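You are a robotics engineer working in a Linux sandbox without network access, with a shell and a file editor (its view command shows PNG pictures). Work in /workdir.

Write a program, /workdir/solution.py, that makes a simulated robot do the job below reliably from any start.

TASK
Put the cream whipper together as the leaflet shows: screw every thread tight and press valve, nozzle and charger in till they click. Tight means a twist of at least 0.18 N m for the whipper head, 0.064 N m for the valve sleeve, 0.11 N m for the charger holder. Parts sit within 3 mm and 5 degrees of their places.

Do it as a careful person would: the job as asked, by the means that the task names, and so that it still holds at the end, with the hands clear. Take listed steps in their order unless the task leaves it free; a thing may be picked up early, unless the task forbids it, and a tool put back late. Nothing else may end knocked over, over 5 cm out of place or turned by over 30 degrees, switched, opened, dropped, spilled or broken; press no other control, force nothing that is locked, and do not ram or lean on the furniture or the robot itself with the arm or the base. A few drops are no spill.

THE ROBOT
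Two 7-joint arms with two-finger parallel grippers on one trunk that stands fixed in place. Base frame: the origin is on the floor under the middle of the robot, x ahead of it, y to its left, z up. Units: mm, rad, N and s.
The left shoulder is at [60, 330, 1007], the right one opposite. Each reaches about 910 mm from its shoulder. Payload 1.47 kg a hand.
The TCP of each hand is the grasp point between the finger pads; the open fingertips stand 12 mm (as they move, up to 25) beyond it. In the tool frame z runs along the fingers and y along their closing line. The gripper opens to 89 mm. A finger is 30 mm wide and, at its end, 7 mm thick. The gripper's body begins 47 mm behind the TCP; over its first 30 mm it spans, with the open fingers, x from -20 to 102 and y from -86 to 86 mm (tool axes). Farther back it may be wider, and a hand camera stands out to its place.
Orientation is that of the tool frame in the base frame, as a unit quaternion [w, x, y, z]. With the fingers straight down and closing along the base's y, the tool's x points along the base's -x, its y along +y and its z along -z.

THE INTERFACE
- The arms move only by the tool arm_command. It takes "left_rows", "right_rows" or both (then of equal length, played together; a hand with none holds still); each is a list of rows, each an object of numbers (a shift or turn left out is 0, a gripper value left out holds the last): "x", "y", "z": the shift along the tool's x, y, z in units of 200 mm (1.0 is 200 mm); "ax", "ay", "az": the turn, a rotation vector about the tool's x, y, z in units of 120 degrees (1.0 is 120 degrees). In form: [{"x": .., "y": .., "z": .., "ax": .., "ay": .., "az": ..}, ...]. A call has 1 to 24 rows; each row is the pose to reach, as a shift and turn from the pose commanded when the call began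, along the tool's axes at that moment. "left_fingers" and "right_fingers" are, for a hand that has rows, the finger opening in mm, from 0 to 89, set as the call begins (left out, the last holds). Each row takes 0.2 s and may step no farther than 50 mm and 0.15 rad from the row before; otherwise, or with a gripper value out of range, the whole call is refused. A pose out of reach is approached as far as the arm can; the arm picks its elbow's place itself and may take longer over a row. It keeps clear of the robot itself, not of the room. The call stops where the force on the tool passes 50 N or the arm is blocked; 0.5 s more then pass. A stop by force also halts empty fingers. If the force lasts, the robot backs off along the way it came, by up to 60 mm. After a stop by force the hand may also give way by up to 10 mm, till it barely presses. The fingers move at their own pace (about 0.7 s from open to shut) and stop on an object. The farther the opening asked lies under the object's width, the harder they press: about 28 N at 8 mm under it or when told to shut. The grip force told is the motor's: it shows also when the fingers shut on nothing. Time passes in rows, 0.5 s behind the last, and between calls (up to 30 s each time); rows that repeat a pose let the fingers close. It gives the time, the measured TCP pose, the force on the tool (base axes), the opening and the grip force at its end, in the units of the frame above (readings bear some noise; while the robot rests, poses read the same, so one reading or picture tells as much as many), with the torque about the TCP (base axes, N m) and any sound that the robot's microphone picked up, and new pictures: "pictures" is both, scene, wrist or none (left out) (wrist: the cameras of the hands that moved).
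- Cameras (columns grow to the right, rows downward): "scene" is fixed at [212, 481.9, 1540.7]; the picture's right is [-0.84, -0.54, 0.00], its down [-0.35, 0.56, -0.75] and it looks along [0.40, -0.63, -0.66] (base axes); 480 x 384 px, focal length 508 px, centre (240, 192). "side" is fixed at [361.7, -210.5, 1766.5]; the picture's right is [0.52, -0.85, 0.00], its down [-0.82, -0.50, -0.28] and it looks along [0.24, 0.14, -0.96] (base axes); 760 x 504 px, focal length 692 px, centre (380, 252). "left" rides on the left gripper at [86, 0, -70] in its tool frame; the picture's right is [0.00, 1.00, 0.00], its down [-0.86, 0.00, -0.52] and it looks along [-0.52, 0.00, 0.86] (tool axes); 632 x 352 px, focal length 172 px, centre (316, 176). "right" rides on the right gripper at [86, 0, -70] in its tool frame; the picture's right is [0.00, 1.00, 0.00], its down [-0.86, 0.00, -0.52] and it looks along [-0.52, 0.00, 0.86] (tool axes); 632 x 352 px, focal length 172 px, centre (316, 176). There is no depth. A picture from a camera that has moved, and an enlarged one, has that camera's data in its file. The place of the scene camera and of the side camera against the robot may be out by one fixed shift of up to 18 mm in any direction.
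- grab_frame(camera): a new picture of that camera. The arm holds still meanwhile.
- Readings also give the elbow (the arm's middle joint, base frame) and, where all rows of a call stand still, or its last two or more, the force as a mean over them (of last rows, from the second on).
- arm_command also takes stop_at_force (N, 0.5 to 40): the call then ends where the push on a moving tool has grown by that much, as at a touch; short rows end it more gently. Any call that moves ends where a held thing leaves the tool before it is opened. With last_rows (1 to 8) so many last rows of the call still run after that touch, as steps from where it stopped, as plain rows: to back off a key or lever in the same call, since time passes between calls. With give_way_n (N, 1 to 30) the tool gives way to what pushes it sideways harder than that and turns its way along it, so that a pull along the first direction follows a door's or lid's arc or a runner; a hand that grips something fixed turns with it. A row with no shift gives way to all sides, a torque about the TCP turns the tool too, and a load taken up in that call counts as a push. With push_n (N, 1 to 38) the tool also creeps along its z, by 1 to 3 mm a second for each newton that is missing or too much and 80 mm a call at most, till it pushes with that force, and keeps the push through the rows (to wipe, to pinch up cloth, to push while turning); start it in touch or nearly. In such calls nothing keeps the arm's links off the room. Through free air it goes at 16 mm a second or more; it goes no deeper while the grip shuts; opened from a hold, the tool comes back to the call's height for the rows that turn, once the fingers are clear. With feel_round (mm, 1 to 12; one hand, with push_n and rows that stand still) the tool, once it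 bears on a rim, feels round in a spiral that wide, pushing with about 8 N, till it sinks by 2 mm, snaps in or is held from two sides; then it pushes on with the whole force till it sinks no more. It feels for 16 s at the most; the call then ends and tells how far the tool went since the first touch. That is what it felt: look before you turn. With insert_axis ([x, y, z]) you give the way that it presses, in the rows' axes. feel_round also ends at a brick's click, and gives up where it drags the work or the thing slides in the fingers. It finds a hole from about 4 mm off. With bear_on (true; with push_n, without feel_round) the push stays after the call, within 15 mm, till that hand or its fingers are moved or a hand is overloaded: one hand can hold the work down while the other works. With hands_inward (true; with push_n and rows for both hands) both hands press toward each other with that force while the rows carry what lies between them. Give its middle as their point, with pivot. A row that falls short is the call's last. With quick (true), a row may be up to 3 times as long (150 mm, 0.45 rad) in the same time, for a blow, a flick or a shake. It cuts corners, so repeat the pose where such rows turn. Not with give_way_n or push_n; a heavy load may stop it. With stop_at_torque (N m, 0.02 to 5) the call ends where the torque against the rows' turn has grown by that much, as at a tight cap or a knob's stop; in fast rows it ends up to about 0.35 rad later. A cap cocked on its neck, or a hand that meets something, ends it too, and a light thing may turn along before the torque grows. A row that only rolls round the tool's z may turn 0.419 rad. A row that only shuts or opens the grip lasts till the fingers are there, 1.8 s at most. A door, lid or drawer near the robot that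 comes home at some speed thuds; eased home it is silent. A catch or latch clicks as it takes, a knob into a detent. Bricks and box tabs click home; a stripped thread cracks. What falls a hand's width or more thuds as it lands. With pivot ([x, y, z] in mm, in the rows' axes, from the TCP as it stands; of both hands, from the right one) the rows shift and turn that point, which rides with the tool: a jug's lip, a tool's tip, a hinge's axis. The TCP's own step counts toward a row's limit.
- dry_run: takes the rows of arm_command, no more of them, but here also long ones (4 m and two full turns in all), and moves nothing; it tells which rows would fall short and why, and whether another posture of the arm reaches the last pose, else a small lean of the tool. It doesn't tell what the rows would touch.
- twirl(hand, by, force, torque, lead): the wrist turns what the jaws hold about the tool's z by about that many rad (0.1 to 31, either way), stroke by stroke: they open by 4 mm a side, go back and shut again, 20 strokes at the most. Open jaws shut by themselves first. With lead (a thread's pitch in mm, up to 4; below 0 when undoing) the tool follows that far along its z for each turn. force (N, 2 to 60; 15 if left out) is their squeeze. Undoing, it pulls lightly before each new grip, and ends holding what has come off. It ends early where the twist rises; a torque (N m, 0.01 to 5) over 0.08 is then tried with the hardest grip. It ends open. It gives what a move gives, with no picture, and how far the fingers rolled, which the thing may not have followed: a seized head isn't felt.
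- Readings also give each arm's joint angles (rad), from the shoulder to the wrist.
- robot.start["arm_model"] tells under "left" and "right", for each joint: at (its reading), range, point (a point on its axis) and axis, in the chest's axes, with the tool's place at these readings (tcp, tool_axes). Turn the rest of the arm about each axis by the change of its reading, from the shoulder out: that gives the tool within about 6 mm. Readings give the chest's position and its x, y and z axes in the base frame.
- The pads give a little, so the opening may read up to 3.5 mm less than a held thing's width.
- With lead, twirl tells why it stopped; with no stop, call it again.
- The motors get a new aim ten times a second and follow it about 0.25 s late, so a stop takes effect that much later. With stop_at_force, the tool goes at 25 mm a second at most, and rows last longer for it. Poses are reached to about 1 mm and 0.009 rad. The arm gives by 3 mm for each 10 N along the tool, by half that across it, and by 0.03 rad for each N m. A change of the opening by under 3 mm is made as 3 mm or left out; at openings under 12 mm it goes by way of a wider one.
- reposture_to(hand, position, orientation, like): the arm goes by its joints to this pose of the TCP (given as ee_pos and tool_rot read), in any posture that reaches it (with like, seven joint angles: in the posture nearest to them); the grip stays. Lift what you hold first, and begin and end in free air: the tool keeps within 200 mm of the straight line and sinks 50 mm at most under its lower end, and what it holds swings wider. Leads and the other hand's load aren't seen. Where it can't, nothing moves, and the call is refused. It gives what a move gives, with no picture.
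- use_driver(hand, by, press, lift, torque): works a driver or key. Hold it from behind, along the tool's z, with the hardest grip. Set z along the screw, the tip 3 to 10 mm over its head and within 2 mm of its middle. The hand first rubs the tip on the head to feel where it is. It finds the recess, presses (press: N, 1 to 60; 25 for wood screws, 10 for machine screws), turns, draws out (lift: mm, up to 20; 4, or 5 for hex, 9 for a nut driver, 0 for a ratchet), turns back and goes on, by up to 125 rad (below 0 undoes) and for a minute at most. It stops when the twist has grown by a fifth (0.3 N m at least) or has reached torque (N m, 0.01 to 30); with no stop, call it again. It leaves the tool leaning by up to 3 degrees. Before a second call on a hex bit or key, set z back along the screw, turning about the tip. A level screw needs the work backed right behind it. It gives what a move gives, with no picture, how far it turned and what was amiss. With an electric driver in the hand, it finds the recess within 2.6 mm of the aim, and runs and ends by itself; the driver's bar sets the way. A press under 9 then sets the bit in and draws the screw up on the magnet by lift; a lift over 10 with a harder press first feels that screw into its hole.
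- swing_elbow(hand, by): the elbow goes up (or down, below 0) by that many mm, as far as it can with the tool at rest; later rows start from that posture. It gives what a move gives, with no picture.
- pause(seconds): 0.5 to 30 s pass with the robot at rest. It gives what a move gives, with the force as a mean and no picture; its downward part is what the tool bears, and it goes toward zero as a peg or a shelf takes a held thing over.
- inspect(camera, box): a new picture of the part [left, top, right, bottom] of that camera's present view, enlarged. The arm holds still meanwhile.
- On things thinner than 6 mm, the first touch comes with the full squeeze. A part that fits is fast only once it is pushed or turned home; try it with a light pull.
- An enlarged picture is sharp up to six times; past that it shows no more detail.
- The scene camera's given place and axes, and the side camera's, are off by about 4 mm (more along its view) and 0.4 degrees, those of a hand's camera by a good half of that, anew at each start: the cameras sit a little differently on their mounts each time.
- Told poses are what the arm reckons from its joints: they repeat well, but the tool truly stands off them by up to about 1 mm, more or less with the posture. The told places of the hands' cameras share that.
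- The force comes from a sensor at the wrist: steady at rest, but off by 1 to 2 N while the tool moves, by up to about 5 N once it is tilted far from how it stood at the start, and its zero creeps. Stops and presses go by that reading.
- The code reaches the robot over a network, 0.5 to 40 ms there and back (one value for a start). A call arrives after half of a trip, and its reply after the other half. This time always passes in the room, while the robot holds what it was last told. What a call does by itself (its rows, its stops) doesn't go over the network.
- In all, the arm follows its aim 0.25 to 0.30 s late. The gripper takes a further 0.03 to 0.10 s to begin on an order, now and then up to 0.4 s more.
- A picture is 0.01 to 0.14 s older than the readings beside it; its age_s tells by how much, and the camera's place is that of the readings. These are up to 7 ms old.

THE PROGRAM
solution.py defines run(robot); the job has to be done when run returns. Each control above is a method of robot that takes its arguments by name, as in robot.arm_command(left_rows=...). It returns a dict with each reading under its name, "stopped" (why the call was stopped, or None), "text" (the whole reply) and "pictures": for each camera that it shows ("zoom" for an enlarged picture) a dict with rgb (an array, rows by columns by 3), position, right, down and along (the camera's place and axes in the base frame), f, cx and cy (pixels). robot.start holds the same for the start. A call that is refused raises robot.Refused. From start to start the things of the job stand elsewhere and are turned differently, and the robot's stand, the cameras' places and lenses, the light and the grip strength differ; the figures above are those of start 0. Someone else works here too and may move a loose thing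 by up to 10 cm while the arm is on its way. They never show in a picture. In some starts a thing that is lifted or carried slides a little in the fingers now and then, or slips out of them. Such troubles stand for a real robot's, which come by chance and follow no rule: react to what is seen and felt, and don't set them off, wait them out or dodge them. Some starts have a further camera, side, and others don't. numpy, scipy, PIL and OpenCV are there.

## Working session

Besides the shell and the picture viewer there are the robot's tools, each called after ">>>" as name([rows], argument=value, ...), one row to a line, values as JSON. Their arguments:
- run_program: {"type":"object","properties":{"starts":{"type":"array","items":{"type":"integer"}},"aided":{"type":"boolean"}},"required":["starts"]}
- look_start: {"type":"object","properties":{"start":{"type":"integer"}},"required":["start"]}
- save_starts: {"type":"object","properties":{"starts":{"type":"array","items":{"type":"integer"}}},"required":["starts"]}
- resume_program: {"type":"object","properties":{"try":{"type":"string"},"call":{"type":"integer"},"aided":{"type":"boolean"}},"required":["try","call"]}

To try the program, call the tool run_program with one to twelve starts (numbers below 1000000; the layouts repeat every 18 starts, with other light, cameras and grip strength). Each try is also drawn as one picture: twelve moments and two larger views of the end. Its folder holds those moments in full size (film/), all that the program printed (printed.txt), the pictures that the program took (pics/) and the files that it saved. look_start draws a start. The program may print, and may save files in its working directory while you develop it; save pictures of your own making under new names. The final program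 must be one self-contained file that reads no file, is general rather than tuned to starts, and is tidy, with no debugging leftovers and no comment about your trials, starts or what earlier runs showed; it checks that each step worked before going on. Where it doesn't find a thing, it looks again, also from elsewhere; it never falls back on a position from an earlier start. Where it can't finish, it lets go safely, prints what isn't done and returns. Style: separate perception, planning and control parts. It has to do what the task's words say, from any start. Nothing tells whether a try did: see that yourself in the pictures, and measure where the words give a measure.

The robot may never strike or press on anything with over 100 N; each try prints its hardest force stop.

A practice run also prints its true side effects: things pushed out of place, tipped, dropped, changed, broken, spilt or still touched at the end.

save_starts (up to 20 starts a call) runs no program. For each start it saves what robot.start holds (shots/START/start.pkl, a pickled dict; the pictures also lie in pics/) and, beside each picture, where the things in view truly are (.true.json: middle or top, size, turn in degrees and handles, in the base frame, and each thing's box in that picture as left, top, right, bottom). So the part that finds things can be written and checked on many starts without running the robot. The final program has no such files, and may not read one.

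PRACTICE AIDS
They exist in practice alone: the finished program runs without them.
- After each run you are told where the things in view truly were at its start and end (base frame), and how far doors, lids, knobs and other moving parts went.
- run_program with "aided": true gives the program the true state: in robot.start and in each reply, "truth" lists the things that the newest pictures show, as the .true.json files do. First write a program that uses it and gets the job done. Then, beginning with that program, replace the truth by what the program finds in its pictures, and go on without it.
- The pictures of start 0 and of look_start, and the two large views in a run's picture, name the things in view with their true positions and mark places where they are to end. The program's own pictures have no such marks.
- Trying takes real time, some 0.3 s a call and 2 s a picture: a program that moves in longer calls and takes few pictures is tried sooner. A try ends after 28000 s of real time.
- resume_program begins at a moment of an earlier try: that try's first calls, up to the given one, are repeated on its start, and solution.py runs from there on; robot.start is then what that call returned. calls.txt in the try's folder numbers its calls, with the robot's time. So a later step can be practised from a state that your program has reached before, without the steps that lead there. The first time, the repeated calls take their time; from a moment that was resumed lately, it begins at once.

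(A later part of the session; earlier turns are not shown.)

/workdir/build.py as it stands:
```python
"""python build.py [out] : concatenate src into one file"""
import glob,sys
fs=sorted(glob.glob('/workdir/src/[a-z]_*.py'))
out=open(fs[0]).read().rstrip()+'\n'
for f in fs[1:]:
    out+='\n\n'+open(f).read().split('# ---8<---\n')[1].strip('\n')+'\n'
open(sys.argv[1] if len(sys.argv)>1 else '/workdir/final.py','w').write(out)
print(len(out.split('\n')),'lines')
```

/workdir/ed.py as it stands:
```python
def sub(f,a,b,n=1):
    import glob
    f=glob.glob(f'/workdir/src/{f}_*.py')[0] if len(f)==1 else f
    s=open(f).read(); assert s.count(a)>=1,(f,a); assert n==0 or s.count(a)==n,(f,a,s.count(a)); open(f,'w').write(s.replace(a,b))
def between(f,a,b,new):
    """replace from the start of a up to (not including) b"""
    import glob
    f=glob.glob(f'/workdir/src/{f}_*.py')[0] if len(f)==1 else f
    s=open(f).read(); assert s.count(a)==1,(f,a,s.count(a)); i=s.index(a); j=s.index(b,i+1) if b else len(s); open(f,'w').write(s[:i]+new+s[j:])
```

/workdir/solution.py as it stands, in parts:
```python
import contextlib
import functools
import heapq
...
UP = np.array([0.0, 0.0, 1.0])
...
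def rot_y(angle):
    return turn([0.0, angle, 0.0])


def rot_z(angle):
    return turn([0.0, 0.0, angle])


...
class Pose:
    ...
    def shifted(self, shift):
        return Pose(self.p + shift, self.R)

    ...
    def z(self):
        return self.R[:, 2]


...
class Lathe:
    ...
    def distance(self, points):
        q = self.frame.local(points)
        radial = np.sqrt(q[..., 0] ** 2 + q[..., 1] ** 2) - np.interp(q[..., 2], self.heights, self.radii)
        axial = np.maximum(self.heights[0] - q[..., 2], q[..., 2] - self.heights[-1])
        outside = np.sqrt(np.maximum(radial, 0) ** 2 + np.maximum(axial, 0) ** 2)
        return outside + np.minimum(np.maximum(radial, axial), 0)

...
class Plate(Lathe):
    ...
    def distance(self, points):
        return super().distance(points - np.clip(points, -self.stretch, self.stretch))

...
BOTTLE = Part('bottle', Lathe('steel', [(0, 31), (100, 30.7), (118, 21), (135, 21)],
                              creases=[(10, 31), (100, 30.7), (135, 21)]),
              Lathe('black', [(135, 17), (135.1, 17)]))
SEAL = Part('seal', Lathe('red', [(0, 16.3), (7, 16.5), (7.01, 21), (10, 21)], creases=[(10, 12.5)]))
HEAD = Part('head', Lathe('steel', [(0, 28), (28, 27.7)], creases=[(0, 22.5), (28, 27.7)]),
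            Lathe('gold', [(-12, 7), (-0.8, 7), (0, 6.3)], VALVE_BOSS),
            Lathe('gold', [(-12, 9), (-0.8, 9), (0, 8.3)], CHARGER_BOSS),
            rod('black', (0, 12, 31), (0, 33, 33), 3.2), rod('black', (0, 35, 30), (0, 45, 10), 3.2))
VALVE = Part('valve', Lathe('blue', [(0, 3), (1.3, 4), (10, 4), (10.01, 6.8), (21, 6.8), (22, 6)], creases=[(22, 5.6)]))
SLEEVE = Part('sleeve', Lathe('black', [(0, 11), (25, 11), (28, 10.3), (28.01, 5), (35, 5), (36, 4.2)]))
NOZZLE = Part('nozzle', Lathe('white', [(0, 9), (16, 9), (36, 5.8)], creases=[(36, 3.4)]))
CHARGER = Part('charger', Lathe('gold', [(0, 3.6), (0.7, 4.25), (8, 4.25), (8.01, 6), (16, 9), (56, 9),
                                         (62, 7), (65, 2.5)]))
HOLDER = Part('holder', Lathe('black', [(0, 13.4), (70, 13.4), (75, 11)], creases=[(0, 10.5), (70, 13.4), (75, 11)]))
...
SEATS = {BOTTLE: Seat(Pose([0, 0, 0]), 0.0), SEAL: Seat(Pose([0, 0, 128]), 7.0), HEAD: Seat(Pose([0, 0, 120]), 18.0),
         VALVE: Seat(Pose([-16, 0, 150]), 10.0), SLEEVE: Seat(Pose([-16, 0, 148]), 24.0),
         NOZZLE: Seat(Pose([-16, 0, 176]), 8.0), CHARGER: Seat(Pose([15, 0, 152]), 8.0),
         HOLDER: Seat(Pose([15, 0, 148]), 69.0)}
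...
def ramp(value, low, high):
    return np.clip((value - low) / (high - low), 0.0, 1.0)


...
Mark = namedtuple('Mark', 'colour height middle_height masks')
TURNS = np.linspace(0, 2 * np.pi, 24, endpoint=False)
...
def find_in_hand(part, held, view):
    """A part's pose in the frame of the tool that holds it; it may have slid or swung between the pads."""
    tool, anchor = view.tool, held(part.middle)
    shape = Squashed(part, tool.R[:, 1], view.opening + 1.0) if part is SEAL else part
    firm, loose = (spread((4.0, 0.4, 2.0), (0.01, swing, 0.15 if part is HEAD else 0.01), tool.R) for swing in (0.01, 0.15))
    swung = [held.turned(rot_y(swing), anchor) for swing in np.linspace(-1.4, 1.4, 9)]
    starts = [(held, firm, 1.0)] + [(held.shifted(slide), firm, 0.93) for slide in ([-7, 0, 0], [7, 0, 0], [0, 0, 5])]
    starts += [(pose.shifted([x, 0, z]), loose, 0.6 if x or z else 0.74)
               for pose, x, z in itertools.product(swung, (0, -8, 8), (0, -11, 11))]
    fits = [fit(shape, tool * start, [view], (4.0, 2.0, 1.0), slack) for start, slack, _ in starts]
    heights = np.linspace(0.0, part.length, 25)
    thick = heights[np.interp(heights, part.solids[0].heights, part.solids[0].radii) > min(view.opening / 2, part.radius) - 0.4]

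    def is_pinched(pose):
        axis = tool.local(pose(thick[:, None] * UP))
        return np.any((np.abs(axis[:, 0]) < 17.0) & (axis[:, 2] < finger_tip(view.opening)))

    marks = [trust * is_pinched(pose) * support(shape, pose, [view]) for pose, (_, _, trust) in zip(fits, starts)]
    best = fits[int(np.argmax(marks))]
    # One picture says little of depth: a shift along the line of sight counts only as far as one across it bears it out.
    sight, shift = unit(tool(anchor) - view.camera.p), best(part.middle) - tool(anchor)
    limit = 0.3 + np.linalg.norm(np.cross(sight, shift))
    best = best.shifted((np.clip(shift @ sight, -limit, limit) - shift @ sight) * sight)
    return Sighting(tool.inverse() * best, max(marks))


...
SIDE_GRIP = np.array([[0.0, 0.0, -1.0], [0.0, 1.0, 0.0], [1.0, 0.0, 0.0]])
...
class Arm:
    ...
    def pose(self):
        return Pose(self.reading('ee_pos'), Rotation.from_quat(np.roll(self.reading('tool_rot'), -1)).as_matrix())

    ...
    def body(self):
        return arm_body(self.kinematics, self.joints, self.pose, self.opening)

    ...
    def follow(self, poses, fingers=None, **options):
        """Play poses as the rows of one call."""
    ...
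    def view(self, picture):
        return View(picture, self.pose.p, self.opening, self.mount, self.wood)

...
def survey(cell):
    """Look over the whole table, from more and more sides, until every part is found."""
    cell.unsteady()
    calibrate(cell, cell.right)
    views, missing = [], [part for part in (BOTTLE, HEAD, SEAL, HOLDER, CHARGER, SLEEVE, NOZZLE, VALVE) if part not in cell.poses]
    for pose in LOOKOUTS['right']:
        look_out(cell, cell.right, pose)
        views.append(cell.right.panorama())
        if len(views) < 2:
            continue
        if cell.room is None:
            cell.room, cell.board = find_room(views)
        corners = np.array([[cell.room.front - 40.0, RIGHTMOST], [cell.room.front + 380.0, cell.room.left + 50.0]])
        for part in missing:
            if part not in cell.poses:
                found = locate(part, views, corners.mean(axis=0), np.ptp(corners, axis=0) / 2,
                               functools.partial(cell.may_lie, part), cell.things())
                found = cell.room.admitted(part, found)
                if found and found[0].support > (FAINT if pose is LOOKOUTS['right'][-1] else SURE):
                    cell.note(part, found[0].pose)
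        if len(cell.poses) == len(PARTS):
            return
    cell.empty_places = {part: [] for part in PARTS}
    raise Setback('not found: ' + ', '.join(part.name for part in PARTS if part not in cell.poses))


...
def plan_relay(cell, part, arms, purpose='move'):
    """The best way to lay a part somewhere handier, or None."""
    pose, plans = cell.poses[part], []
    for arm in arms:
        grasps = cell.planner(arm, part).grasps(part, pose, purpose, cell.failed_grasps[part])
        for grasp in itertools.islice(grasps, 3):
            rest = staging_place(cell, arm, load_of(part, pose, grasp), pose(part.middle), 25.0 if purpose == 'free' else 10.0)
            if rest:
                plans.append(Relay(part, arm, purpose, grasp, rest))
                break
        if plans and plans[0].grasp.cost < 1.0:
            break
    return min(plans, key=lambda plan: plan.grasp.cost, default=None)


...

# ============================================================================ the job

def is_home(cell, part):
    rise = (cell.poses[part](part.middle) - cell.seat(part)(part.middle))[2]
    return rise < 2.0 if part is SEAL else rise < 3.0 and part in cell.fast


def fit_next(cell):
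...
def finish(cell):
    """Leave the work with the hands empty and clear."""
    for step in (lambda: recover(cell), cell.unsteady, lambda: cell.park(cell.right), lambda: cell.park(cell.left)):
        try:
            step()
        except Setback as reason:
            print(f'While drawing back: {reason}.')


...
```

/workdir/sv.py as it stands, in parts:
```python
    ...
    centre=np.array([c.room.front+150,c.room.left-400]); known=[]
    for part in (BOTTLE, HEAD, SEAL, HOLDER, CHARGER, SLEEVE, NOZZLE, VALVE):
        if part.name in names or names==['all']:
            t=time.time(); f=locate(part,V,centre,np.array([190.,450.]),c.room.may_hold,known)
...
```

```bash
cd /workdir && grep -l CRASH runs/0[45]*/log.txt; for n in 657 769 1028 1088 1539 1648 1891 2174; do sed -n ${n}p solution.py; done; sed -n 30,200p solution.py
```

```text
runs/046_start58/log.txt
        upright = Mark('gold', 36.0, 14.0, [(R, bosses.distance(patch @ R + 36.0 * UP) < 0) for R in map(rot_z, TURNS[:12])])
    thick = heights[np.interp(heights, part.solids[0].heights, part.solids[0].radii) > min(view.opening / 2, part.radius) - 0.4]
        axes = (pose.R @ np.array([rot_z(spin) for spin in spins]) @ SIDE_GRIP)[:, None] @ np.array([rot_y(p) for p in pitches])
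                    doubt = sum(np.linalg.norm(tool.p - old.p) < 5.0 and np.trace(tool.R.T @ old.R) > 2.97 for old in failed)
        return np.hypot(*held.p[:2]) < off_centre and held.z[2] > upright and -7.0 < held.p[2] < max(SEATS[part].entry - 2.0, 9.0)
    views, missing = [], [part for part in (BOTTLE, HEAD, SEAL, HOLDER, CHARGER, SLEEVE, NOZZLE, VALVE) if part not in cell.poses]
            rest = staging_place(cell, arm, load_of(part, pose, grasp), pose(part.middle), 25.0 if purpose == 'free' else 10.0)
    arm.follow([arm.aim.shifted(share * inward) for share in ramp(np.arange(12), 3, 9)], push_n=6.0 if part is SEAL else 18.0)
def rot_y(angle):
    return turn([0.0, angle, 0.0])


def rot_z(angle):
    return turn([0.0, 0.0, angle])


def heading(angle):
    return np.array([np.cos(angle), np.sin(angle), 0.0])


def azimuth(v):
    return float(np.arctan2(v[1], v[0]))


def wrap(angle):
    return (angle + np.pi) % (2 * np.pi) - np.pi


def angle_between(a, b):
    return float(np.arccos(np.clip(unit(a) @ unit(b), -1.0, 1.0)))


def align(a, b):
    """The smallest rotation that takes direction a to direction b."""
    axis = np.cross(unit(a), unit(b))
    if np.linalg.norm(axis) < 1e-9:
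        axis = np.cross(a, np.eye(3)[np.argmin(np.abs(a))])
    return turn(unit(axis) * angle_between(a, b))


class Pose:
    """A rigid frame: origin p and axes R (columns)."""

    def __init__(self, p, R=None):
        self.p = np.array(p, float)
        self.R = np.eye(3) if R is None else np.array(R, float)

    def __mul__(self, other):
        return Pose(self.p + self.R @ other.p, self.R @ other.R)

    def __call__(self, points):
        return np.asarray(points, float) @ self.R.T + self.p

    def local(self, points):
        return (np.asarray(points, float) - self.p) @ self.R

    def inverse(self):
        return Pose(-self.R.T @ self.p, self.R.T)

    def shifted(self, shift):
        return Pose(self.p + shift, self.R)

    def turned(self, R, about):
        return Pose(about + R @ (self.p - about), R @ self.R)

    @property
    def z(self):
        return self.R[:, 2]


def tool_axes(bearing, lean=0.0, roll=0.0):
    """Fingers down with the camera toward the bearing, then raised toward it by lean."""
    return rot_z(bearing) @ rot_y(-lean) @ np.diag([1.0, -1.0, -1.0]) @ rot_z(roll)


# ============================================================================ shapes

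Outline = namedtuple('Outline', 'points tangents outward crease colour')


class Lathe:
    """A body of revolution given by (height, radius) rings; creases are further rings that show."""

    def __init__(self, colour, rings, origin=(0, 0, 0), axis=UP, creases=()):
        self.colour, self.creases = colour, creases
        self.heights, self.radii = np.array(rings, float).T
        self.frame = Pose(origin, align(UP, np.asarray(axis, float)))

    def distance(self, points):
        q = self.frame.local(points)
        radial = np.sqrt(q[..., 0] ** 2 + q[..., 1] ** 2) - np.interp(q[..., 2], self.heights, self.radii)
        axial = np.maximum(self.heights[0] - q[..., 2], q[..., 2] - self.heights[-1])
        outside = np.sqrt(np.maximum(radial, 0) ** 2 + np.maximum(axial, 0) ** 2)
        return outside + np.minimum(np.maximum(radial, axial), 0)

    def surface(self, spacing):
        heights = np.union1d(self.heights, np.arange(self.heights[0], self.heights[-1], spacing))
        rings = list(zip(heights, np.interp(heights, self.heights, self.radii)))
        rings += [(self.heights[end], radius) for end in (0, -1) for radius in np.arange(0, self.radii[end], spacing)]
        return self.frame(np.vstack([radius * circle(radius, spacing) + height * UP for height, radius in rings]))

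    def curves(self, eye, spacing):
        """Rows of point, tangent, outward direction and crease flag for all that may show as an edge."""
        eye, rows = self.frame.local(eye), []
        rings = [(h, r, 0) for h, r in zip(self.heights, self.radii)] + [(h, r, 1) for h, r in self.creases]
        for height, radius, is_crease in rings:
            out = circle(radius, spacing)
            rows.append(np.c_[radius * out + height * UP, np.cross(UP, out), out, np.full(len(out), is_crease)])
        for h0, h1, r0, r1 in zip(self.heights, self.heights[1:], self.radii, self.radii[1:]):
            cosine = (r0 + (r1 - r0) / (h1 - h0) * (eye[2] - h0)) / max(np.hypot(eye[0], eye[1]), 1e-6)
            if h1 - h0 >= 0.9 * spacing and abs(cosine) < 1:
                for sign in (1, -1):
                    out = heading(azimuth(eye) + sign * np.arccos(cosine))
                    rows.append(segment(r0 * out + h0 * UP, r1 * out + h1 * UP, out, spacing, False))
        rows, R = np.vstack(rows), self.frame.R
        return np.c_[self.frame(rows[:, :3]), rows[:, 3:6] @ R.T, rows[:, 6:9] @ R.T, rows[:, 9]]


class Plate(Lathe):
    """A level plate with round corners: a disc drawn out to all four sides."""

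    def __init__(self, colour, rings, stretch):
        super().__init__(colour, rings)
        self.stretch = np.r_[stretch, 0.0]

    def distance(self, points):
        return super().distance(points - np.clip(points, -self.stretch, self.stretch))

    def surface(self, spacing):
        points = super().surface(spacing)
        return points + np.sign(points) * self.stretch

    def curves(self, eye, spacing):
        rows = [super().curves(eye, spacing)]
        rows[0][:, :3] += np.sign(rows[0][:, :3]) * self.stretch
        sides = [heading(quarter * np.pi / 2) for quarter in range(4)]
        for (height, radius), out in itertools.product(zip(self.heights, self.radii), sides):
            middle, along = out * (self.stretch + radius) + height * UP, np.cross(UP, out) * self.stretch
            rows.append(segment(middle - along, middle + along, out, spacing, False))
        return np.vstack(rows)


class Block:
    """A box along its frame's axes."""

    def __init__(self, colour, corner, opposite):
        self.colour = colour
        self.centre, self.half = np.add(corner, opposite) / 2, np.abs(np.subtract(corner, opposite)) / 2

    def distance(self, points):
        x, y, z = (np.abs(points[..., k] - self.centre[k]) - self.half[k] for k in range(3))
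        outside = np.sqrt(np.maximum(x, 0) ** 2 + np.maximum(y, 0) ** 2 + np.maximum(z, 0) ** 2)
        return outside + np.minimum(np.maximum(np.maximum(x, y), z), 0)

    def surface(self, spacing):
        steps = [np.linspace(-1, 1, int(2 * half / spacing) + 2) for half in self.half]
        grid = np.stack(np.meshgrid(*steps), -1).reshape(-1, 3)
        return self.centre + self.half * grid[np.abs(grid).max(axis=1) == 1]

    def curves(self, eye, spacing):
        rows = []
        for axis in range(3):
            for signs in ((1, 1), (1, -1), (-1, 1), (-1, -1)):
                out, along = np.insert(signs, axis, 0), self.half * np.eye(3)[axis]
                middle = self.centre + self.half * out
                rows.append(segment(middle - along, middle + along, unit(out), spacing, False))
        return np.vstack(rows)


def circle(radius, spacing):
    angle = np.linspace(0, 2 * np.pi, max(8, int(2 * np.pi * radius / spacing)), endpoint=False)
    return np.c_[np.cos(angle), np.sin(angle), 0 * angle]


def segment(start, end, outward, spacing, is_crease):
    count = max(1, int(np.linalg.norm(end - start) / spacing))
    points = start + (np.arange(count)[:, None] + 0.5) / count * (end - start)
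    return np.c_[points, np.tile(np.r_[unit(end - start), outward, is_crease], (count, 1))]
```

```bash
cd /workdir && cat > e.py <<'E'
from ed import *
sub('a','import contextlib\n','''"""Puts the cream whipper together.

The hand cameras find the parts by fitting their outlines to pictures. The left hand steadies the bottle while the right
hand fits the other parts in the leaflet's order; each is looked at on its seat before the next one is fetched.
Units are mm, rad, N and N m, in the base frame.
"""
import contextlib
''')
sub('d',"""        upright = Mark('gold', 36.0, 14.0, [(R, bosses.distance(patch @ R + 36.0 * UP) < 0) for R in map(rot_z, TURNS[:12])])
""","""        upright = Mark('gold', 36.0, 14.0,
                       [(R, bosses.distance(patch @ R + 36.0 * UP) < 0) for R in map(rot_z, TURNS[:12])])
""")
sub('d',"""    heights = np.linspace(0.0, part.length, 25)
    thick = heights[np.interp(heights, part.solids[0].heights, part.solids[0].radii) > min(view.opening / 2, part.radius) - 0.4]
""","""    body, heights = part.solids[0], np.linspace(0.0, part.length, 25)
    thick = heights[np.interp(heights, body.heights, body.radii) > min(view.opening / 2, part.radius) - 0.4]
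""")
sub('f',"""        axes = (pose.R @ np.array([rot_z(spin) for spin in spins]) @ SIDE_GRIP)[:, None] @ np.array([rot_y(p) for p in pitches])
""","""        axes = pose.R @ np.array([rot_z(spin) for spin in spins]) @ SIDE_GRIP
        axes = axes[:, None] @ np.array([rot_y(pitch) for pitch in pitches])
""")
sub('f',"""                    doubt = sum(np.linalg.norm(tool.p - old.p) < 5.0 and np.trace(tool.R.T @ old.R) > 2.97 for old in failed)
""","""                    doubt = sum(np.linalg.norm(tool.p - old.p) < 5.0 and np.trace(tool.R.T @ old.R) > 2.97
                                for old in failed)
""")
sub('h',"""        return np.hypot(*held.p[:2]) < off_centre and held.z[2] > upright and -7.0 < held.p[2] < max(SEATS[part].entry - 2.0, 9.0)
""","""        highest = max(SEATS[part].entry - 2.0, 9.0)
        return np.hypot(*held.p[:2]) < off_centre and held.z[2] > upright and -7.0 < held.p[2] < highest
""")
sub('h',"""    views, missing = [], [part for part in (BOTTLE, HEAD, SEAL, HOLDER, CHARGER, SLEEVE, NOZZLE, VALVE) if part not in cell.poses]
""","""    views = []
""")
sub('h',"""        for part in missing:
""","""        for part in (BOTTLE, HEAD, SEAL, HOLDER, CHARGER, SLEEVE, NOZZLE, VALVE):
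""")
sub('i',"""    pose, plans = cell.poses[part], []
""","""    pose, plans, worst = cell.poses[part], [], 25.0 if purpose == 'free' else 10.0
""")
sub('i',"""pose(part.middle), 25.0 if purpose == 'free' else 10.0)""","""pose(part.middle), worst)""")
sub('j',"""    arm.follow([arm.aim.shifted(share * inward) for share in ramp(np.arange(12), 3, 9)], push_n=6.0 if part is SEAL else 18.0)
""","""    arm.follow([arm.aim.shifted(share * inward) for share in ramp(np.arange(12), 3, 9)],
               push_n=6.0 if part is SEAL else 18.0)
""")
sub('j',"""        except Setback as reason:
            print(f'While""","""        except TROUBLES as reason:
            print(f'While""")
sub('j',"""        except Setback as reason:
            print(f'Setback""","""        except TROUBLES as reason:
            print(f'Setback""")
sub('j',"""# ============================================================================ the job

""","""# ============================================================================ the job

# A picture that shows too little to fit a model to is met like any other setback.
TROUBLES = (Setback, ValueError, LookupError, cv2.error)


""")
E
python e.py && python build.py solution.py && python unused.py && python -c "import solution" && sed -n '/^def survey/,/^def find_room/p' solution.py
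```

```text
2428 lines
unused def __mul__
unused def __call__
unused var curves eye
long lines []
[]
def survey(cell):
    """Look over the whole table, from more and more sides, until every part is found."""
    cell.unsteady()
    calibrate(cell, cell.right)
    views = []
    for pose in LOOKOUTS['right']:
        look_out(cell, cell.right, pose)
        views.append(cell.right.panorama())
        if len(views) < 2:
            continue
        if cell.room is None:
            cell.room, cell.board = find_room(views)
        corners = np.array([[cell.room.front - 40.0, RIGHTMOST], [cell.room.front + 380.0, cell.room.left + 50.0]])
        for part in (BOTTLE, HEAD, SEAL, HOLDER, CHARGER, SLEEVE, NOZZLE, VALVE):
            if part not in cell.poses:
                found = locate(part, views, corners.mean(axis=0), np.ptp(corners, axis=0) / 2,
                               functools.partial(cell.may_lie, part), cell.things())
                found = cell.room.admitted(part, found)
                if found and found[0].support > (FAINT if pose is LOOKOUTS['right'][-1] else SURE):
                    cell.note(part, found[0].pose)
        if len(cell.poses) == len(PARTS):
            return
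    cell.empty_places = {part: [] for part in PARTS}
    raise Setback('not found: ' + ', '.join(part.name for part in PARTS if part not in cell.poses))


def find_room(views):
```

>>> run_program(starts=[200,201,202,203,204,205,206,207,208,209,210,211])

```text
start 200: the program ran to its end; ended at 943 s after 570 calls; force stops 0; side effects: none; picture: runs/057_start200/film.png
truly, at the start (base frame, mm): whipper bottle middle [611.0, -212.0, 847.0], turned -86.0 degrees; red seal middle [491.0, -156.0, 785.0], turned 5.0 degrees; whipper head middle [612.0, -6.0, 810.0], turned 124.0 degrees; blue valve middle [466.0, 182.0, 787.0], turned 81.0 degrees; valve sleeve middle [671.0, -85.0, 791.0], turned 152.0 degrees; star nozzle middle [465.0, 89.0, 798.0], turned -19.0 degrees; cream charger middle [553.0, 183.0, 789.0], turned -9.0 degrees; charger holder middle [660.0, 106.0, 793.0], turned -13.0 degrees; whipper parts board middle [545.0, 25.0, 794.0], turned -90.0 degrees; kitchen scale tare button middle [704.0, 65.0, 799.0], slid to -0.0 (shut 0.0, open 2.0)
truly, at the end (base frame, mm): whipper bottle middle [530.0, -366.0, 847.0], turned -83.0 degrees; red seal middle [530.0, -366.0, 913.0], turned 30.0 degrees; whipper head middle [539.0, -366.0, 920.0], turned -94.0 degrees; blue valve middle [531.0, -350.0, 941.0], turned -105.0 degrees; valve sleeve middle [531.0, -350.0, 946.0], turned -95.0 degrees; star nozzle middle [531.0, -350.0, 974.0], turned -114.0 degrees; cream charger middle [529.0, -381.0, 964.0], turned -102.0 degrees; charger holder middle [529.0, -380.0, 966.0], turned -14.0 degrees; freezer door middle [618.0, 608.0, 1265.0], turned to 0.0 degrees (shut 0.0, open 112.0)
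truly, parts that move: kitchen scale tare button slides from 0 (shut) to 2 (open) mm: -0 at the start, -0 to -0 on the way, -0 at the end; freezer door turns from 0 (shut) to 112 (open) degrees: 0 at the start, 0 to 0 on the way, 0 at the end; blender speed dial turns from 0 (shut) to 135 (open) degrees: 0 at the start, 0 to 0 on the way, 0 at the end; pulse button slides from 0 (shut) to 3 (open) mm: -0 at the start, -0 to -0 on the way, -0 at the end
The seal is fitted.
The head is fitted.
The valve is fitted.
The sleeve is fitted.
The nozzle is fitted.
The charger is fitted.
The holder is fitted.
The nozzle is fitted.
The whipper is together.

start 201: the program ran to its end; ended at 1088 s after 641 calls; force stops 0; side effects: none; picture: runs/057_start201/film.png
truly, at the start (base frame, mm): whipper bottle middle [711.0, -235.0, 847.0], turned -111.0 degrees; red seal middle [662.0, -58.0, 795.0], turned 132.0 degrees; whipper head middle [664.0, -138.0, 800.0], turned 89.0 degrees; blue valve middle [511.0, 136.0, 787.0], turned 127.0 degrees; valve sleeve middle [618.0, 160.0, 791.0], turned -20.0 degrees; star nozzle middle [531.0, 66.0, 788.0], turned -8.0 degrees; cream charger middle [671.0, 179.0, 789.0], turned -131.0 degrees; charger holder middle [556.0, -113.0, 794.0], turned -127.0 degrees; whipper parts board middle [645.0, 27.0, 794.0], turned -89.0 degrees
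truly, at the end (base frame, mm): whipper bottle middle [625.0, -293.0, 847.0], turned -115.0 degrees; red seal middle [625.0, -294.0, 913.0], turned 143.0 degrees; whipper head middle [634.0, -292.0, 920.0], turned -85.0 degrees; blue valve middle [624.0, -277.0, 941.0], turned 63.0 degrees; valve sleeve middle [624.0, -277.0, 946.0], turned -165.0 degrees; star nozzle middle [624.0, -277.0, 974.0], turned 73.0 degrees; cream charger middle [626.0, -308.0, 964.0], turned -75.0 degrees; charger holder middle [626.0, -307.0, 966.0], turned -85.0 degrees
truly, parts that move: kitchen scale tare button slides from 0 (shut) to 2 (open) mm: -0 at the start, -0 to -0 on the way, -0 at the end; blender speed dial turns from 0 (shut) to 135 (open) degrees: 0 at the start, 0 to 0 on the way, 0 at the end
Setback: the valve has moved.
The seal is fitted.
The head is fitted.
The valve is fitted.
The sleeve is fitted.
The nozzle is fitted.
The charger is fitted.
Setback: stopped in row 23 (right hand): the held thing left the tool.
The holder is fitted.
The nozzle is fitted.
The whipper is together.

start 202: the program ran to its end; ended at 1086 s after 668 calls; force stops 0; side effects: none; picture: runs/057_start202/film.png
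truly, at the start (base frame, mm): whipper bottle middle [620.0, -285.0, 847.0], turned -76.0 degrees; red seal middle [636.0, -163.0, 785.0], turned 90.0 degrees; whipper head middle [479.0, -123.0, 807.0], turned -8.0 degrees; blue valve middle [704.0, -163.0, 787.0], turned 74.0 degrees; valve sleeve middle [580.0, 22.0, 801.0], turned -10.0 degrees; star nozzle middle [510.0, 118.0, 788.0], turned 118.0 degrees; cream charger middle [541.0, -10.0, 799.0], turned 0.0 degrees; charger holder middle [487.0, -225.0, 794.0], turned -142.0 degrees
truly, at the end (base frame, mm): whipper bottle middle [532.0, -367.0, 847.0], turned -116.0 degrees; red seal middle [532.0, -366.0, 913.0], turned -107.0 degrees; whipper head middle [541.0, -367.0, 920.0], turned -95.0 degrees; blue valve middle [534.0, -351.0, 941.0], turned -83.0 degrees; valve sleeve middle [534.0, -351.0, 946.0], turned -85.0 degrees; star nozzle middle [534.0, -351.0, 974.0], turned 65.0 degrees; cream charger middle [531.0, -381.0, 964.0], turned -104.0 degrees; charger holder middle [531.0, -381.0, 966.0], turned -20.0 degrees; freezer door middle [668.0, 558.0, 1265.0], turned to 0.0 degrees (shut 0.0, open 112.0)
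truly, parts that move: freezer door turns from 0 (shut) to 112 (open) degrees: 0 at the start, 0 to 0 on the way, 0 at the end; kitchen scale tare button slides from 0 (shut) to 2 (open) mm: -0 at the start, -0 to -0 on the way, -0 at the end; blender speed dial turns from 0 (shut) to 135 (open) degrees: 0 at the start, 0 to 0 on the way, 0 at the end
Setback: stopped in row 1 (right hand): the held thing left the tool.
Setback: the seal is not where it was.
The seal is fitted.
The head is fitted.
The valve is fitted.
The sleeve is fitted.
The nozzle is fitted.
The charger is fitted.
The holder is fitted.
The nozzle is fitted.
The whipper is together.

start 203: the program ran to its end; ended at 942 s after 561 calls; force stops 0; side effects: none; picture: runs/057_start203/film.png
truly, at the start (base frame, mm): whipper bottle middle [597.0, -176.0, 847.0], turned -92.0 degrees; red seal middle [518.0, -201.0, 785.0], turned -20.0 degrees; whipper head middle [630.0, 11.0, 810.0], turned -134.0 degrees; blue valve middle [631.0, 234.0, 787.0], turned 110.0 degrees; valve sleeve middle [523.0, -108.0, 791.0], turned -73.0 degrees; star nozzle middle [444.0, 79.0, 788.0], turned -178.0 degrees; cream charger middle [674.0, -72.0, 789.0], turned 147.0 degrees; charger holder middle [570.0, 236.0, 794.0], turned 71.0 degrees; whipper parts board middle [545.0, 75.0, 794.0], turned -90.0 degrees
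truly, at the end (base frame, mm): whipper bottle middle [528.0, -365.0, 847.0], turned -94.0 degrees; red seal middle [528.0, -365.0, 913.0], turned -38.0 degrees; whipper head middle [536.0, -369.0, 920.0], turned -115.0 degrees; blue valve middle [535.0, -351.0, 941.0], turned -105.0 degrees; valve sleeve middle [535.0, -351.0, 946.0], turned -117.0 degrees; star nozzle middle [535.0, -351.0, 974.0], turned 41.0 degrees; cream charger middle [522.0, -379.0, 964.0], turned -125.0 degrees; charger holder middle [522.0, -379.0, 966.0], turned 111.0 degrees
truly, parts that move: kitchen scale tare button slides from 0 (shut) to 2 (open) mm: -0 at the start, -0 to -0 on the way, -0 at the end; blender speed dial turns from 0 (shut) to 135 (open) degrees: 0 at the start, 0 to 0 on the way, 0 at the end; pulse button slides from 0 (shut) to 3 (open) mm: -0 at the start, -0 to -0 on the way, -0 at the end
Setback: stopped in row 1 (right hand): the held thing left the tool.
The seal is fitted.
The head is fitted.
The valve is fitted.
The sleeve is fitted.
Setback: stopped in row 16 (right hand): the held thing left the tool.
The nozzle is fitted.
The charger is fitted.
The holder is fitted.
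The nozzle is fitted.
The whipper is together.

start 204: the program ran to its end; ended at 1350 s after 793 calls; force stops 0; side effects: none; picture: runs/057_start204/film.png
truly, at the start (base frame, mm): whipper bottle middle [670.0, -125.0, 847.0], turned -111.0 degrees; red seal middle [560.0, -31.0, 785.0], turned 66.0 degrees; whipper head middle [528.0, 120.0, 804.0], turned 134.0 degrees; blue valve middle [750.0, 128.0, 787.0], turned -7.0 degrees; valve sleeve middle [688.0, -23.0, 791.0], turned -22.0 degrees; star nozzle middle [576.0, 259.0, 788.0], turned 96.0 degrees; cream charger middle [700.0, 267.0, 789.0], turned 145.0 degrees; charger holder middle [646.0, 157.0, 803.0], turned -113.0 degrees; whipper parts board middle [645.0, 125.0, 794.0], turned -90.0 degrees
truly, at the end (base frame, mm): whipper bottle middle [626.0, -292.0, 847.0], turned -114.0 degrees; red seal middle [626.0, -292.0, 913.0], turned 62.0 degrees; whipper head middle [635.0, -293.0, 920.0], turned -99.0 degrees; blue valve middle [629.0, -276.0, 941.0], turned -155.0 degrees; valve sleeve middle [629.0, -276.0, 946.0], turned -50.0 degrees; star nozzle middle [629.0, -276.0, 974.0], turned -76.0 degrees; cream charger middle [624.0, -306.0, 963.0], turned -83.0 degrees; charger holder middle [624.0, -306.0, 966.0], turned -116.0 degrees
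truly, parts that move: kitchen scale tare button slides from 0 (shut) to 2 (open) mm: -0 at the start, -0 to -0 on the way, -0 at the end; blender speed dial turns from 0 (shut) to 135 (open) degrees: 0 at the start, 0 to 0 on the way, 0 at the end; pulse button slides from 0 (shut) to 3 (open) mm: -0 at the start, -0 to -0 on the way, -0 at the end
Setback: stopped in row 5 (right hand): the held thing left the tool.
Setback: stopped in row 6 (right hand): the held thing left the tool.
Setback: the charger has moved.
The seal is fitted.
The head is fitted.
The valve is fitted.
Setback: stopped in row 7 (right hand): the held thing left the tool.
The sleeve is fitted.
The nozzle is fitted.
Setback: stopped in row 19 (right hand): the held thing left the tool.
The charger is fitted.
The holder is fitted.
The nozzle is fitted.
The whipper is together.

start 205: the program ran to its end; ended at 1296 s after 795 calls; force stops 0; side effects: none; picture: runs/057_start205/film.png
truly, at the start (base frame, mm): whipper bottle middle [625.0, -49.0, 847.0], turned -75.0 degrees; red seal middle [621.0, 66.0, 793.0], turned -4.0 degrees; whipper head middle [509.0, -66.0, 800.0], turned 162.0 degrees; blue valve middle [738.0, 184.0, 787.0], turned -56.0 degrees; valve sleeve middle [461.0, 224.0, 791.0], turned 8.0 degrees; star nozzle middle [491.0, 189.0, 788.0], turned -150.0 degrees; cream charger middle [546.0, 267.0, 799.0], turned -105.0 degrees; charger holder middle [702.0, 275.0, 793.0], turned -15.0 degrees; whipper parts board middle [595.0, 175.0, 794.0], turned -90.0 degrees
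truly, at the end (base frame, mm): whipper bottle middle [577.0, -337.0, 847.0], turned -74.0 degrees; red seal middle [578.0, -336.0, 913.0], turned -55.0 degrees; whipper head middle [585.0, -341.0, 920.0], turned -121.0 degrees; blue valve middle [585.0, -323.0, 941.0], turned 103.0 degrees; valve sleeve middle [585.0, -323.0, 946.0], turned -157.0 degrees; star nozzle middle [585.0, -323.0, 974.0], turned -87.0 degrees; cream charger middle [569.0, -349.0, 964.0], turned -10.0 degrees; charger holder middle [570.0, -349.0, 966.0], turned -50.0 degrees
truly, parts that move: kitchen scale tare button slides from 0 (shut) to 2 (open) mm: -0 at the start, -0 to -0 on the way, -0 at the end; blender speed dial turns from 0 (shut) to 135 (open) degrees: 0 at the start, 0 to 0 on the way, 0 at the end
Setback: stopped in row 13 (left hand): the held thing left the tool.
Setback: the charger is not where it was.
The seal is fitted.
The head is fitted.
Setback: stopped in row 18 (right hand): the held thing left the tool.
The valve is fitted.
The sleeve is fitted.
The nozzle is fitted.
The charger is fitted.
The holder is fitted.
The nozzle is fitted.
The whipper is together.

start 206: the program ran to its end; ended at 1016 s after 595 calls; force stops 0; side effects: none; picture: runs/057_start206/film.png
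truly, at the start (base frame, mm): whipper bottle middle [657.0, -213.0, 847.0], turned -80.0 degrees; red seal middle [575.0, 6.0, 791.0], turned 95.0 degrees; whipper head middle [742.0, -81.0, 806.0], turned 175.0 degrees; blue valve middle [661.0, 90.0, 797.0], turned 51.0 degrees; valve sleeve middle [742.0, -169.0, 791.0], turned -178.0 degrees; star nozzle middle [553.0, 181.0, 788.0], turned 74.0 degrees; cream charger middle [581.0, -121.0, 789.0], turned -98.0 degrees; charger holder middle [677.0, 172.0, 794.0], turned 178.0 degrees; whipper parts board middle [671.0, 26.0, 794.0], turned -95.0 degrees
truly, at the end (base frame, mm): whipper bottle middle [626.0, -292.0, 847.0], turned -81.0 degrees; red seal middle [627.0, -293.0, 913.0], turned -6.0 degrees; whipper head middle [635.0, -293.0, 920.0], turned -97.0 degrees; blue valve middle [628.0, -276.0, 941.0], turned -37.0 degrees; valve sleeve middle [628.0, -276.0, 946.0], turned -98.0 degrees; star nozzle middle [628.0, -276.0, 974.0], turned -73.0 degrees; cream charger middle [624.0, -307.0, 964.0], turned -72.0 degrees; charger holder middle [624.0, -306.0, 966.0], turned -112.0 degrees
truly, parts that move: kitchen scale tare button slides from 0 (shut) to 2 (open) mm: -0 at the start, -0 to -0 on the way, -0 at the end; blender speed dial turns from 0 (shut) to 135 (open) degrees: 0 at the start, 0 to 0 on the way, 0 at the end; pulse button slides from 0 (shut) to 3 (open) mm: -0 at the start, -0 to -0 on the way, -0 at the end
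The seal is fitted.
The head is fitted.
The valve is fitted.
The sleeve is fitted.
The nozzle is fitted.
The charger is fitted.
The holder is fitted.
The nozzle is fitted.
The whipper is together.

start 207: the program ran to its end; ended at 1031 s after 617 calls; force stops 0; side effects: none; picture: runs/057_start207/film.png
truly, at the start (base frame, mm): whipper bottle middle [665.0, -282.0, 847.0], turned -79.0 degrees; red seal middle [561.0, 106.0, 785.0], turned 144.0 degrees; whipper head middle [562.0, -231.0, 800.0], turned 82.0 degrees; blue valve middle [707.0, 126.0, 787.0], turned 140.0 degrees; valve sleeve middle [585.0, -4.0, 801.0], turned -42.0 degrees; star nozzle middle [641.0, 133.0, 788.0], turned 148.0 degrees; cream charger middle [734.0, -263.0, 789.0], turned 151.0 degrees; charger holder middle [577.0, -70.0, 803.0], turned 92.0 degrees
truly, at the end (base frame, mm): whipper bottle middle [583.0, -324.0, 847.0], turned -117.0 degrees; red seal middle [584.0, -324.0, 913.0], turned 16.0 degrees; whipper head middle [592.0, -325.0, 920.0], turned -96.0 degrees; blue valve middle [585.0, -308.0, 941.0], turned -104.0 degrees; valve sleeve middle [585.0, -308.0, 946.0], turned -113.0 degrees; star nozzle middle [585.0, -308.0, 974.0], turned -76.0 degrees; cream charger middle [582.0, -338.0, 964.0], turned -8.0 degrees; charger holder middle [582.0, -338.0, 966.0], turned -86.0 degrees
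truly, parts that move: kitchen scale tare button slides from 0 (shut) to 2 (open) mm: -0 at the start, -0 to -0 on the way, -0 at the end; blender speed dial turns from 0 (shut) to 135 (open) degrees: 0 at the start, 0 to 0 on the way, 0 at the end
Setback: the bottle has moved.
The seal is fitted.
The head is fitted.
The valve is fitted.
The sleeve is fitted.
The nozzle is fitted.
The charger is fitted.
The holder is fitted.
The nozzle is fitted.
The whipper is together.

start 208: the program ran to its end; ended at 1076 s after 656 calls; force stops 0; side effects: none; picture: runs/057_start208/film.png
truly, at the start (base frame, mm): whipper bottle middle [637.0, -69.0, 847.0], turned -90.0 degrees; red seal middle [640.0, -179.0, 785.0], turned -103.0 degrees; whipper head middle [622.0, 53.0, 800.0], turned 63.0 degrees; blue valve middle [514.0, 3.0, 787.0], turned 81.0 degrees; valve sleeve middle [459.0, 268.0, 791.0], turned -157.0 degrees; star nozzle middle [515.0, 76.0, 788.0], turned -116.0 degrees; cream charger middle [619.0, 322.0, 789.0], turned 84.0 degrees; charger holder middle [705.0, -53.0, 793.0], turned -167.0 degrees
truly, at the end (base frame, mm): whipper bottle middle [578.0, -336.0, 847.0], turned -92.0 degrees; red seal middle [578.0, -335.0, 913.0], turned -73.0 degrees; whipper head middle [587.0, -337.0, 920.0], turned -99.0 degrees; blue valve middle [581.0, -320.0, 941.0], turned -86.0 degrees; valve sleeve middle [581.0, -320.0, 946.0], turned -84.0 degrees; star nozzle middle [581.0, -320.0, 974.0], turned -75.0 degrees; cream charger middle [576.0, -350.0, 963.0], turned 71.0 degrees; charger holder middle [576.0, -350.0, 966.0], turned -84.0 degrees
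truly, parts that move: kitchen scale tare button slides from 0 (shut) to 2 (open) mm: -0 at the start, -0 to -0 on the way, -0 at the end; blender speed dial turns from 0 (shut) to 135 (open) degrees: 0 at the start, 0 to 0 on the way, 0 at the end
The seal is fitted.
The head is fitted.
The valve is fitted.
The sleeve is fitted.
The nozzle is fitted.
Setback: stopped in row 20 (right hand): the held thing left the tool.
The charger is fitted.
Setback: stopped in row 5 (right hand): the held thing left the tool.
Setback: stopped in row 7 (right hand): the held thing left the tool.
The holder is fitted.
The nozzle is fitted.
The whipper is together.

start 209: the program ran to its end; ended at 1049 s after 631 calls; force stops 0; side effects: none; picture: runs/057_start209/film.png
truly, at the start (base frame, mm): whipper bottle middle [616.0, -86.0, 847.0], turned -90.0 degrees; red seal middle [484.0, 4.0, 785.0], turned -174.0 degrees; whipper head middle [663.0, 24.0, 800.0], turned 75.0 degrees; blue valve middle [587.0, 139.0, 797.0], turned 175.0 degrees; valve sleeve middle [604.0, 320.0, 791.0], turned -144.0 degrees; star nozzle middle [661.0, 335.0, 788.0], turned 136.0 degrees; cream charger middle [545.0, 201.0, 799.0], turned -93.0 degrees; charger holder middle [633.0, 92.0, 803.0], turned 33.0 degrees; whipper parts board middle [615.0, 173.0, 794.0], turned -89.0 degrees; kitchen scale tare button middle [754.0, 215.0, 799.0], slid to -0.0 (shut 0.0, open 2.0)
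truly, at the end (base frame, mm): whipper bottle middle [577.0, -336.0, 847.0], turned -97.0 degrees; red seal middle [577.0, -335.0, 913.0], turned 170.0 degrees; whipper head middle [585.0, -337.0, 920.0], turned -101.0 degrees; blue valve middle [580.0, -320.0, 941.0], turned -108.0 degrees; valve sleeve middle [580.0, -320.0, 946.0], turned -133.0 degrees; star nozzle middle [580.0, -320.0, 974.0], turned -80.0 degrees; cream charger middle [574.0, -350.0, 964.0], turned -68.0 degrees; charger holder middle [574.0, -350.0, 966.0], turned -114.0 degrees
truly, parts that move: kitchen scale tare button slides from 0 (shut) to 2 (open) mm: -0 at the start, -0 to -0 on the way, -0 at the end; blender speed dial turns from 0 (shut) to 135 (open) degrees: 0 at the start, 0 to 0 on the way, 0 at the end; pulse button slides from 0 (shut) to 3 (open) mm: -0 at the start, -0 to -0 on the way, -0 at the end
The seal is fitted.
Setback: the head cannot be fitted as it is held.
The head is fitted.
The valve is fitted.
The sleeve is fitted.
The nozzle is fitted.
The charger is fitted.
The holder is fitted.
The nozzle is fitted.
The whipper is together.

start 210: the program ran to its end; ended at 1084 s after 640 calls; force stops 0; side effects: none; picture: runs/057_start210/film.png
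truly, at the start (base frame, mm): whipper bottle middle [686.0, -60.0, 847.0], turned -110.0 degrees; red seal middle [570.0, 338.0, 785.0], turned 171.0 degrees; whipper head middle [552.0, 10.0, 800.0], turned 53.0 degrees; blue valve middle [650.0, 47.0, 787.0], turned 90.0 degrees; valve sleeve middle [518.0, 96.0, 791.0], turned 92.0 degrees; star nozzle middle [520.0, 231.0, 788.0], turned -133.0 degrees; cream charger middle [731.0, 291.0, 796.0], turned -35.0 degrees; charger holder middle [519.0, 191.0, 793.0], turned 43.0 degrees
truly, at the end (base frame, mm): whipper bottle middle [627.0, -291.0, 847.0], turned -114.0 degrees; red seal middle [627.0, -292.0, 913.0], turned 90.0 degrees; whipper head middle [636.0, -293.0, 920.0], turned -101.0 degrees; blue valve middle [630.0, -276.0, 941.0], turned -66.0 degrees; valve sleeve middle [630.0, -276.0, 946.0], turned -121.0 degrees; star nozzle middle [630.0, -276.0, 974.0], turned 15.0 degrees; cream charger middle [624.0, -306.0, 964.0], turned -87.0 degrees; charger holder middle [624.0, -306.0, 966.0], turned -87.0 degrees
truly, parts that move: kitchen scale tare button slides from 0 (shut) to 2 (open) mm: -0 at the start, -0 to -0 on the way, -0 at the end; blender speed dial turns from 0 (shut) to 135 (open) degrees: 0 at the start, 0 to 0 on the way, 0 at the end
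Setback: stopped in row 4 (right hand): the held thing left the tool.
Setback: the seal has moved.
The seal is fitted.
The head is fitted.
The valve is fitted.
The sleeve is fitted.
The nozzle is fitted.
The charger is fitted.
The holder is fitted.
The nozzle is fitted.
The whipper is together.

start 211: the program ran to its end; ended at 1028 s after 624 calls; force stops 0; side effects: none; picture: runs/057_start211/film.png
truly, at the start (base frame, mm): whipper bottle middle [691.0, -221.0, 847.0], turned -87.0 degrees; red seal middle [601.0, -124.0, 785.0], turned -90.0 degrees; whipper head middle [644.0, 199.0, 800.0], turned 82.0 degrees; blue valve middle [529.0, 111.0, 787.0], turned 166.0 degrees; valve sleeve middle [539.0, -105.0, 791.0], turned 170.0 degrees; star nozzle middle [707.0, 151.0, 788.0], turned 148.0 degrees; cream charger middle [760.0, -56.0, 789.0], turned -89.0 degrees; charger holder middle [601.0, -270.0, 793.0], turned 60.0 degrees
truly, at the end (base frame, mm): whipper bottle middle [627.0, -291.0, 847.0], turned -93.0 degrees; red seal middle [627.0, -291.0, 913.0], turned -129.0 degrees; whipper head middle [636.0, -292.0, 920.0], turned -91.0 degrees; blue valve middle [628.0, -275.0, 941.0], turned -66.0 degrees; valve sleeve middle [628.0, -275.0, 946.0], turned -102.0 degrees; star nozzle middle [628.0, -276.0, 974.0], turned -68.0 degrees; cream charger middle [627.0, -306.0, 964.0], turned -83.0 degrees; charger holder middle [627.0, -306.0, 966.0], turned -102.0 degrees
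truly, parts that move: kitchen scale tare button slides from 0 (shut) to 2 (open) mm: -0 at the start, -0 to -0 on the way, -0 at the end; blender speed dial turns from 0 (shut) to 135 (open) degrees: 0 at the start, 0 to 0 on the way, 0 at the end
Setback: the valve has moved.
The seal is fitted.
The head is fitted.
The valve is fitted.
The sleeve is fitted.
The nozzle is fitted.
The charger is fitted.
The holder is fitted.
The nozzle is fitted.
The whipper is together.
```

View /workdir/runs/057_start204/film.png

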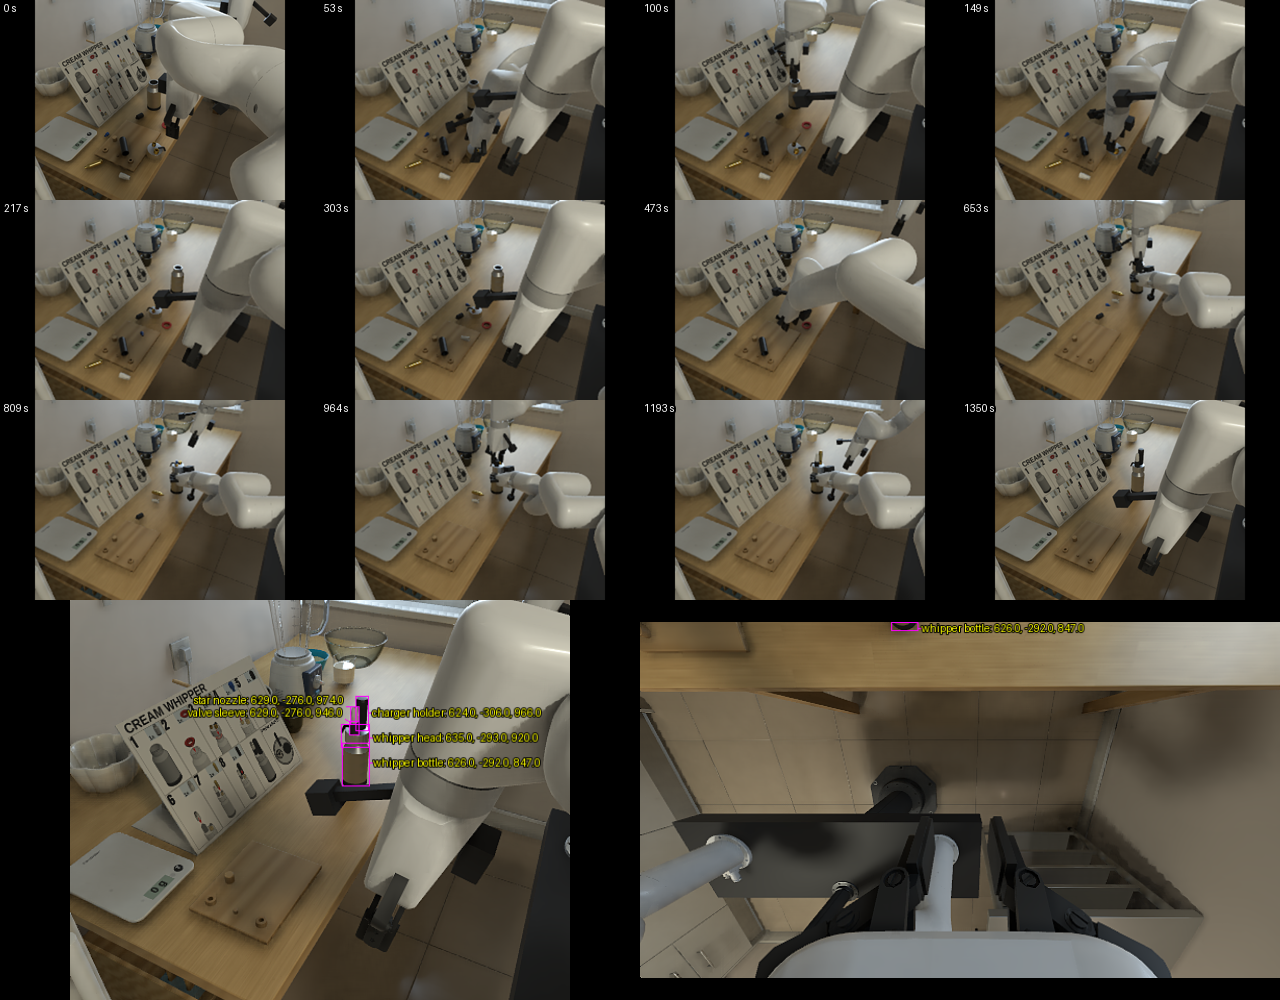

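```bash
cd /workdir && cp solution.py solution_v2.py; ls runs/057_start204 runs/057_start204/film; head -c 600 runs/057_start204/calls.txt; for f in runs/057_start2*/printed.txt; do echo $f $(grep -c "left the tool" $f) $(grep -c Setback $f); done
```

```text
runs/057_start204:
calls.txt
film
film.png
pics
printed.txt
solution.py

runs/057_start204/film:
00_0s.png
01_53s.png
02_100s.png
03_149s.png
04_217s.png
05_303s.png
06_473s.png
07_653s.png
08_809s.png
09_964s.png
10_1193s.png
11_1350s.png
1 3.4 s reposture_to
2 7.5 s reposture_to
3 7.5 s inspect
4 7.6 s inspect
5 7.6 s inspect
6 8.4 s reposture_to
7 8.4 s inspect
8 8.4 s inspect
9 8.4 s inspect
10 8.4 s inspect
11 8.5 s inspect
12 8.5 s inspect
13 8.5 s inspect
14 8.5 s inspect
15 8.5 s inspect
16 8.6 s inspect
17 10.3 s reposture_to
18 10.3 s inspect
19 10.4 s inspect
20 10.4 s inspect
21 10.4 s inspect
22 10.4 s inspect
23 10.4 s inspect
24 10.4 s inspect
25 10.5 s inspect
26 10.5 s inspect
27 10.5 s inspect
28 27.9 s arm_command
29 27.9 s inspect
30 30.3 s arm_command
31 30.3 s inspect
32 33.5 s arm_command
33 33.5 s inspectruns/057_start200/printed.txt 0 0
runs/057_start201/printed.txt 1 2
runs/057_start202/printed.txt 1 2
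runs/057_start203/printed.txt 2 2
runs/057_start204/printed.txt 4 5
runs/057_start205/printed.txt 2 3
runs/057_start206/printed.txt 0 0
runs/057_start207/printed.txt 0 1
runs/057_start208/printed.txt 3 3
runs/057_start209/printed.txt 0 1
runs/057_start210/printed.txt 1 2
runs/057_start211/printed.txt 0 1
```

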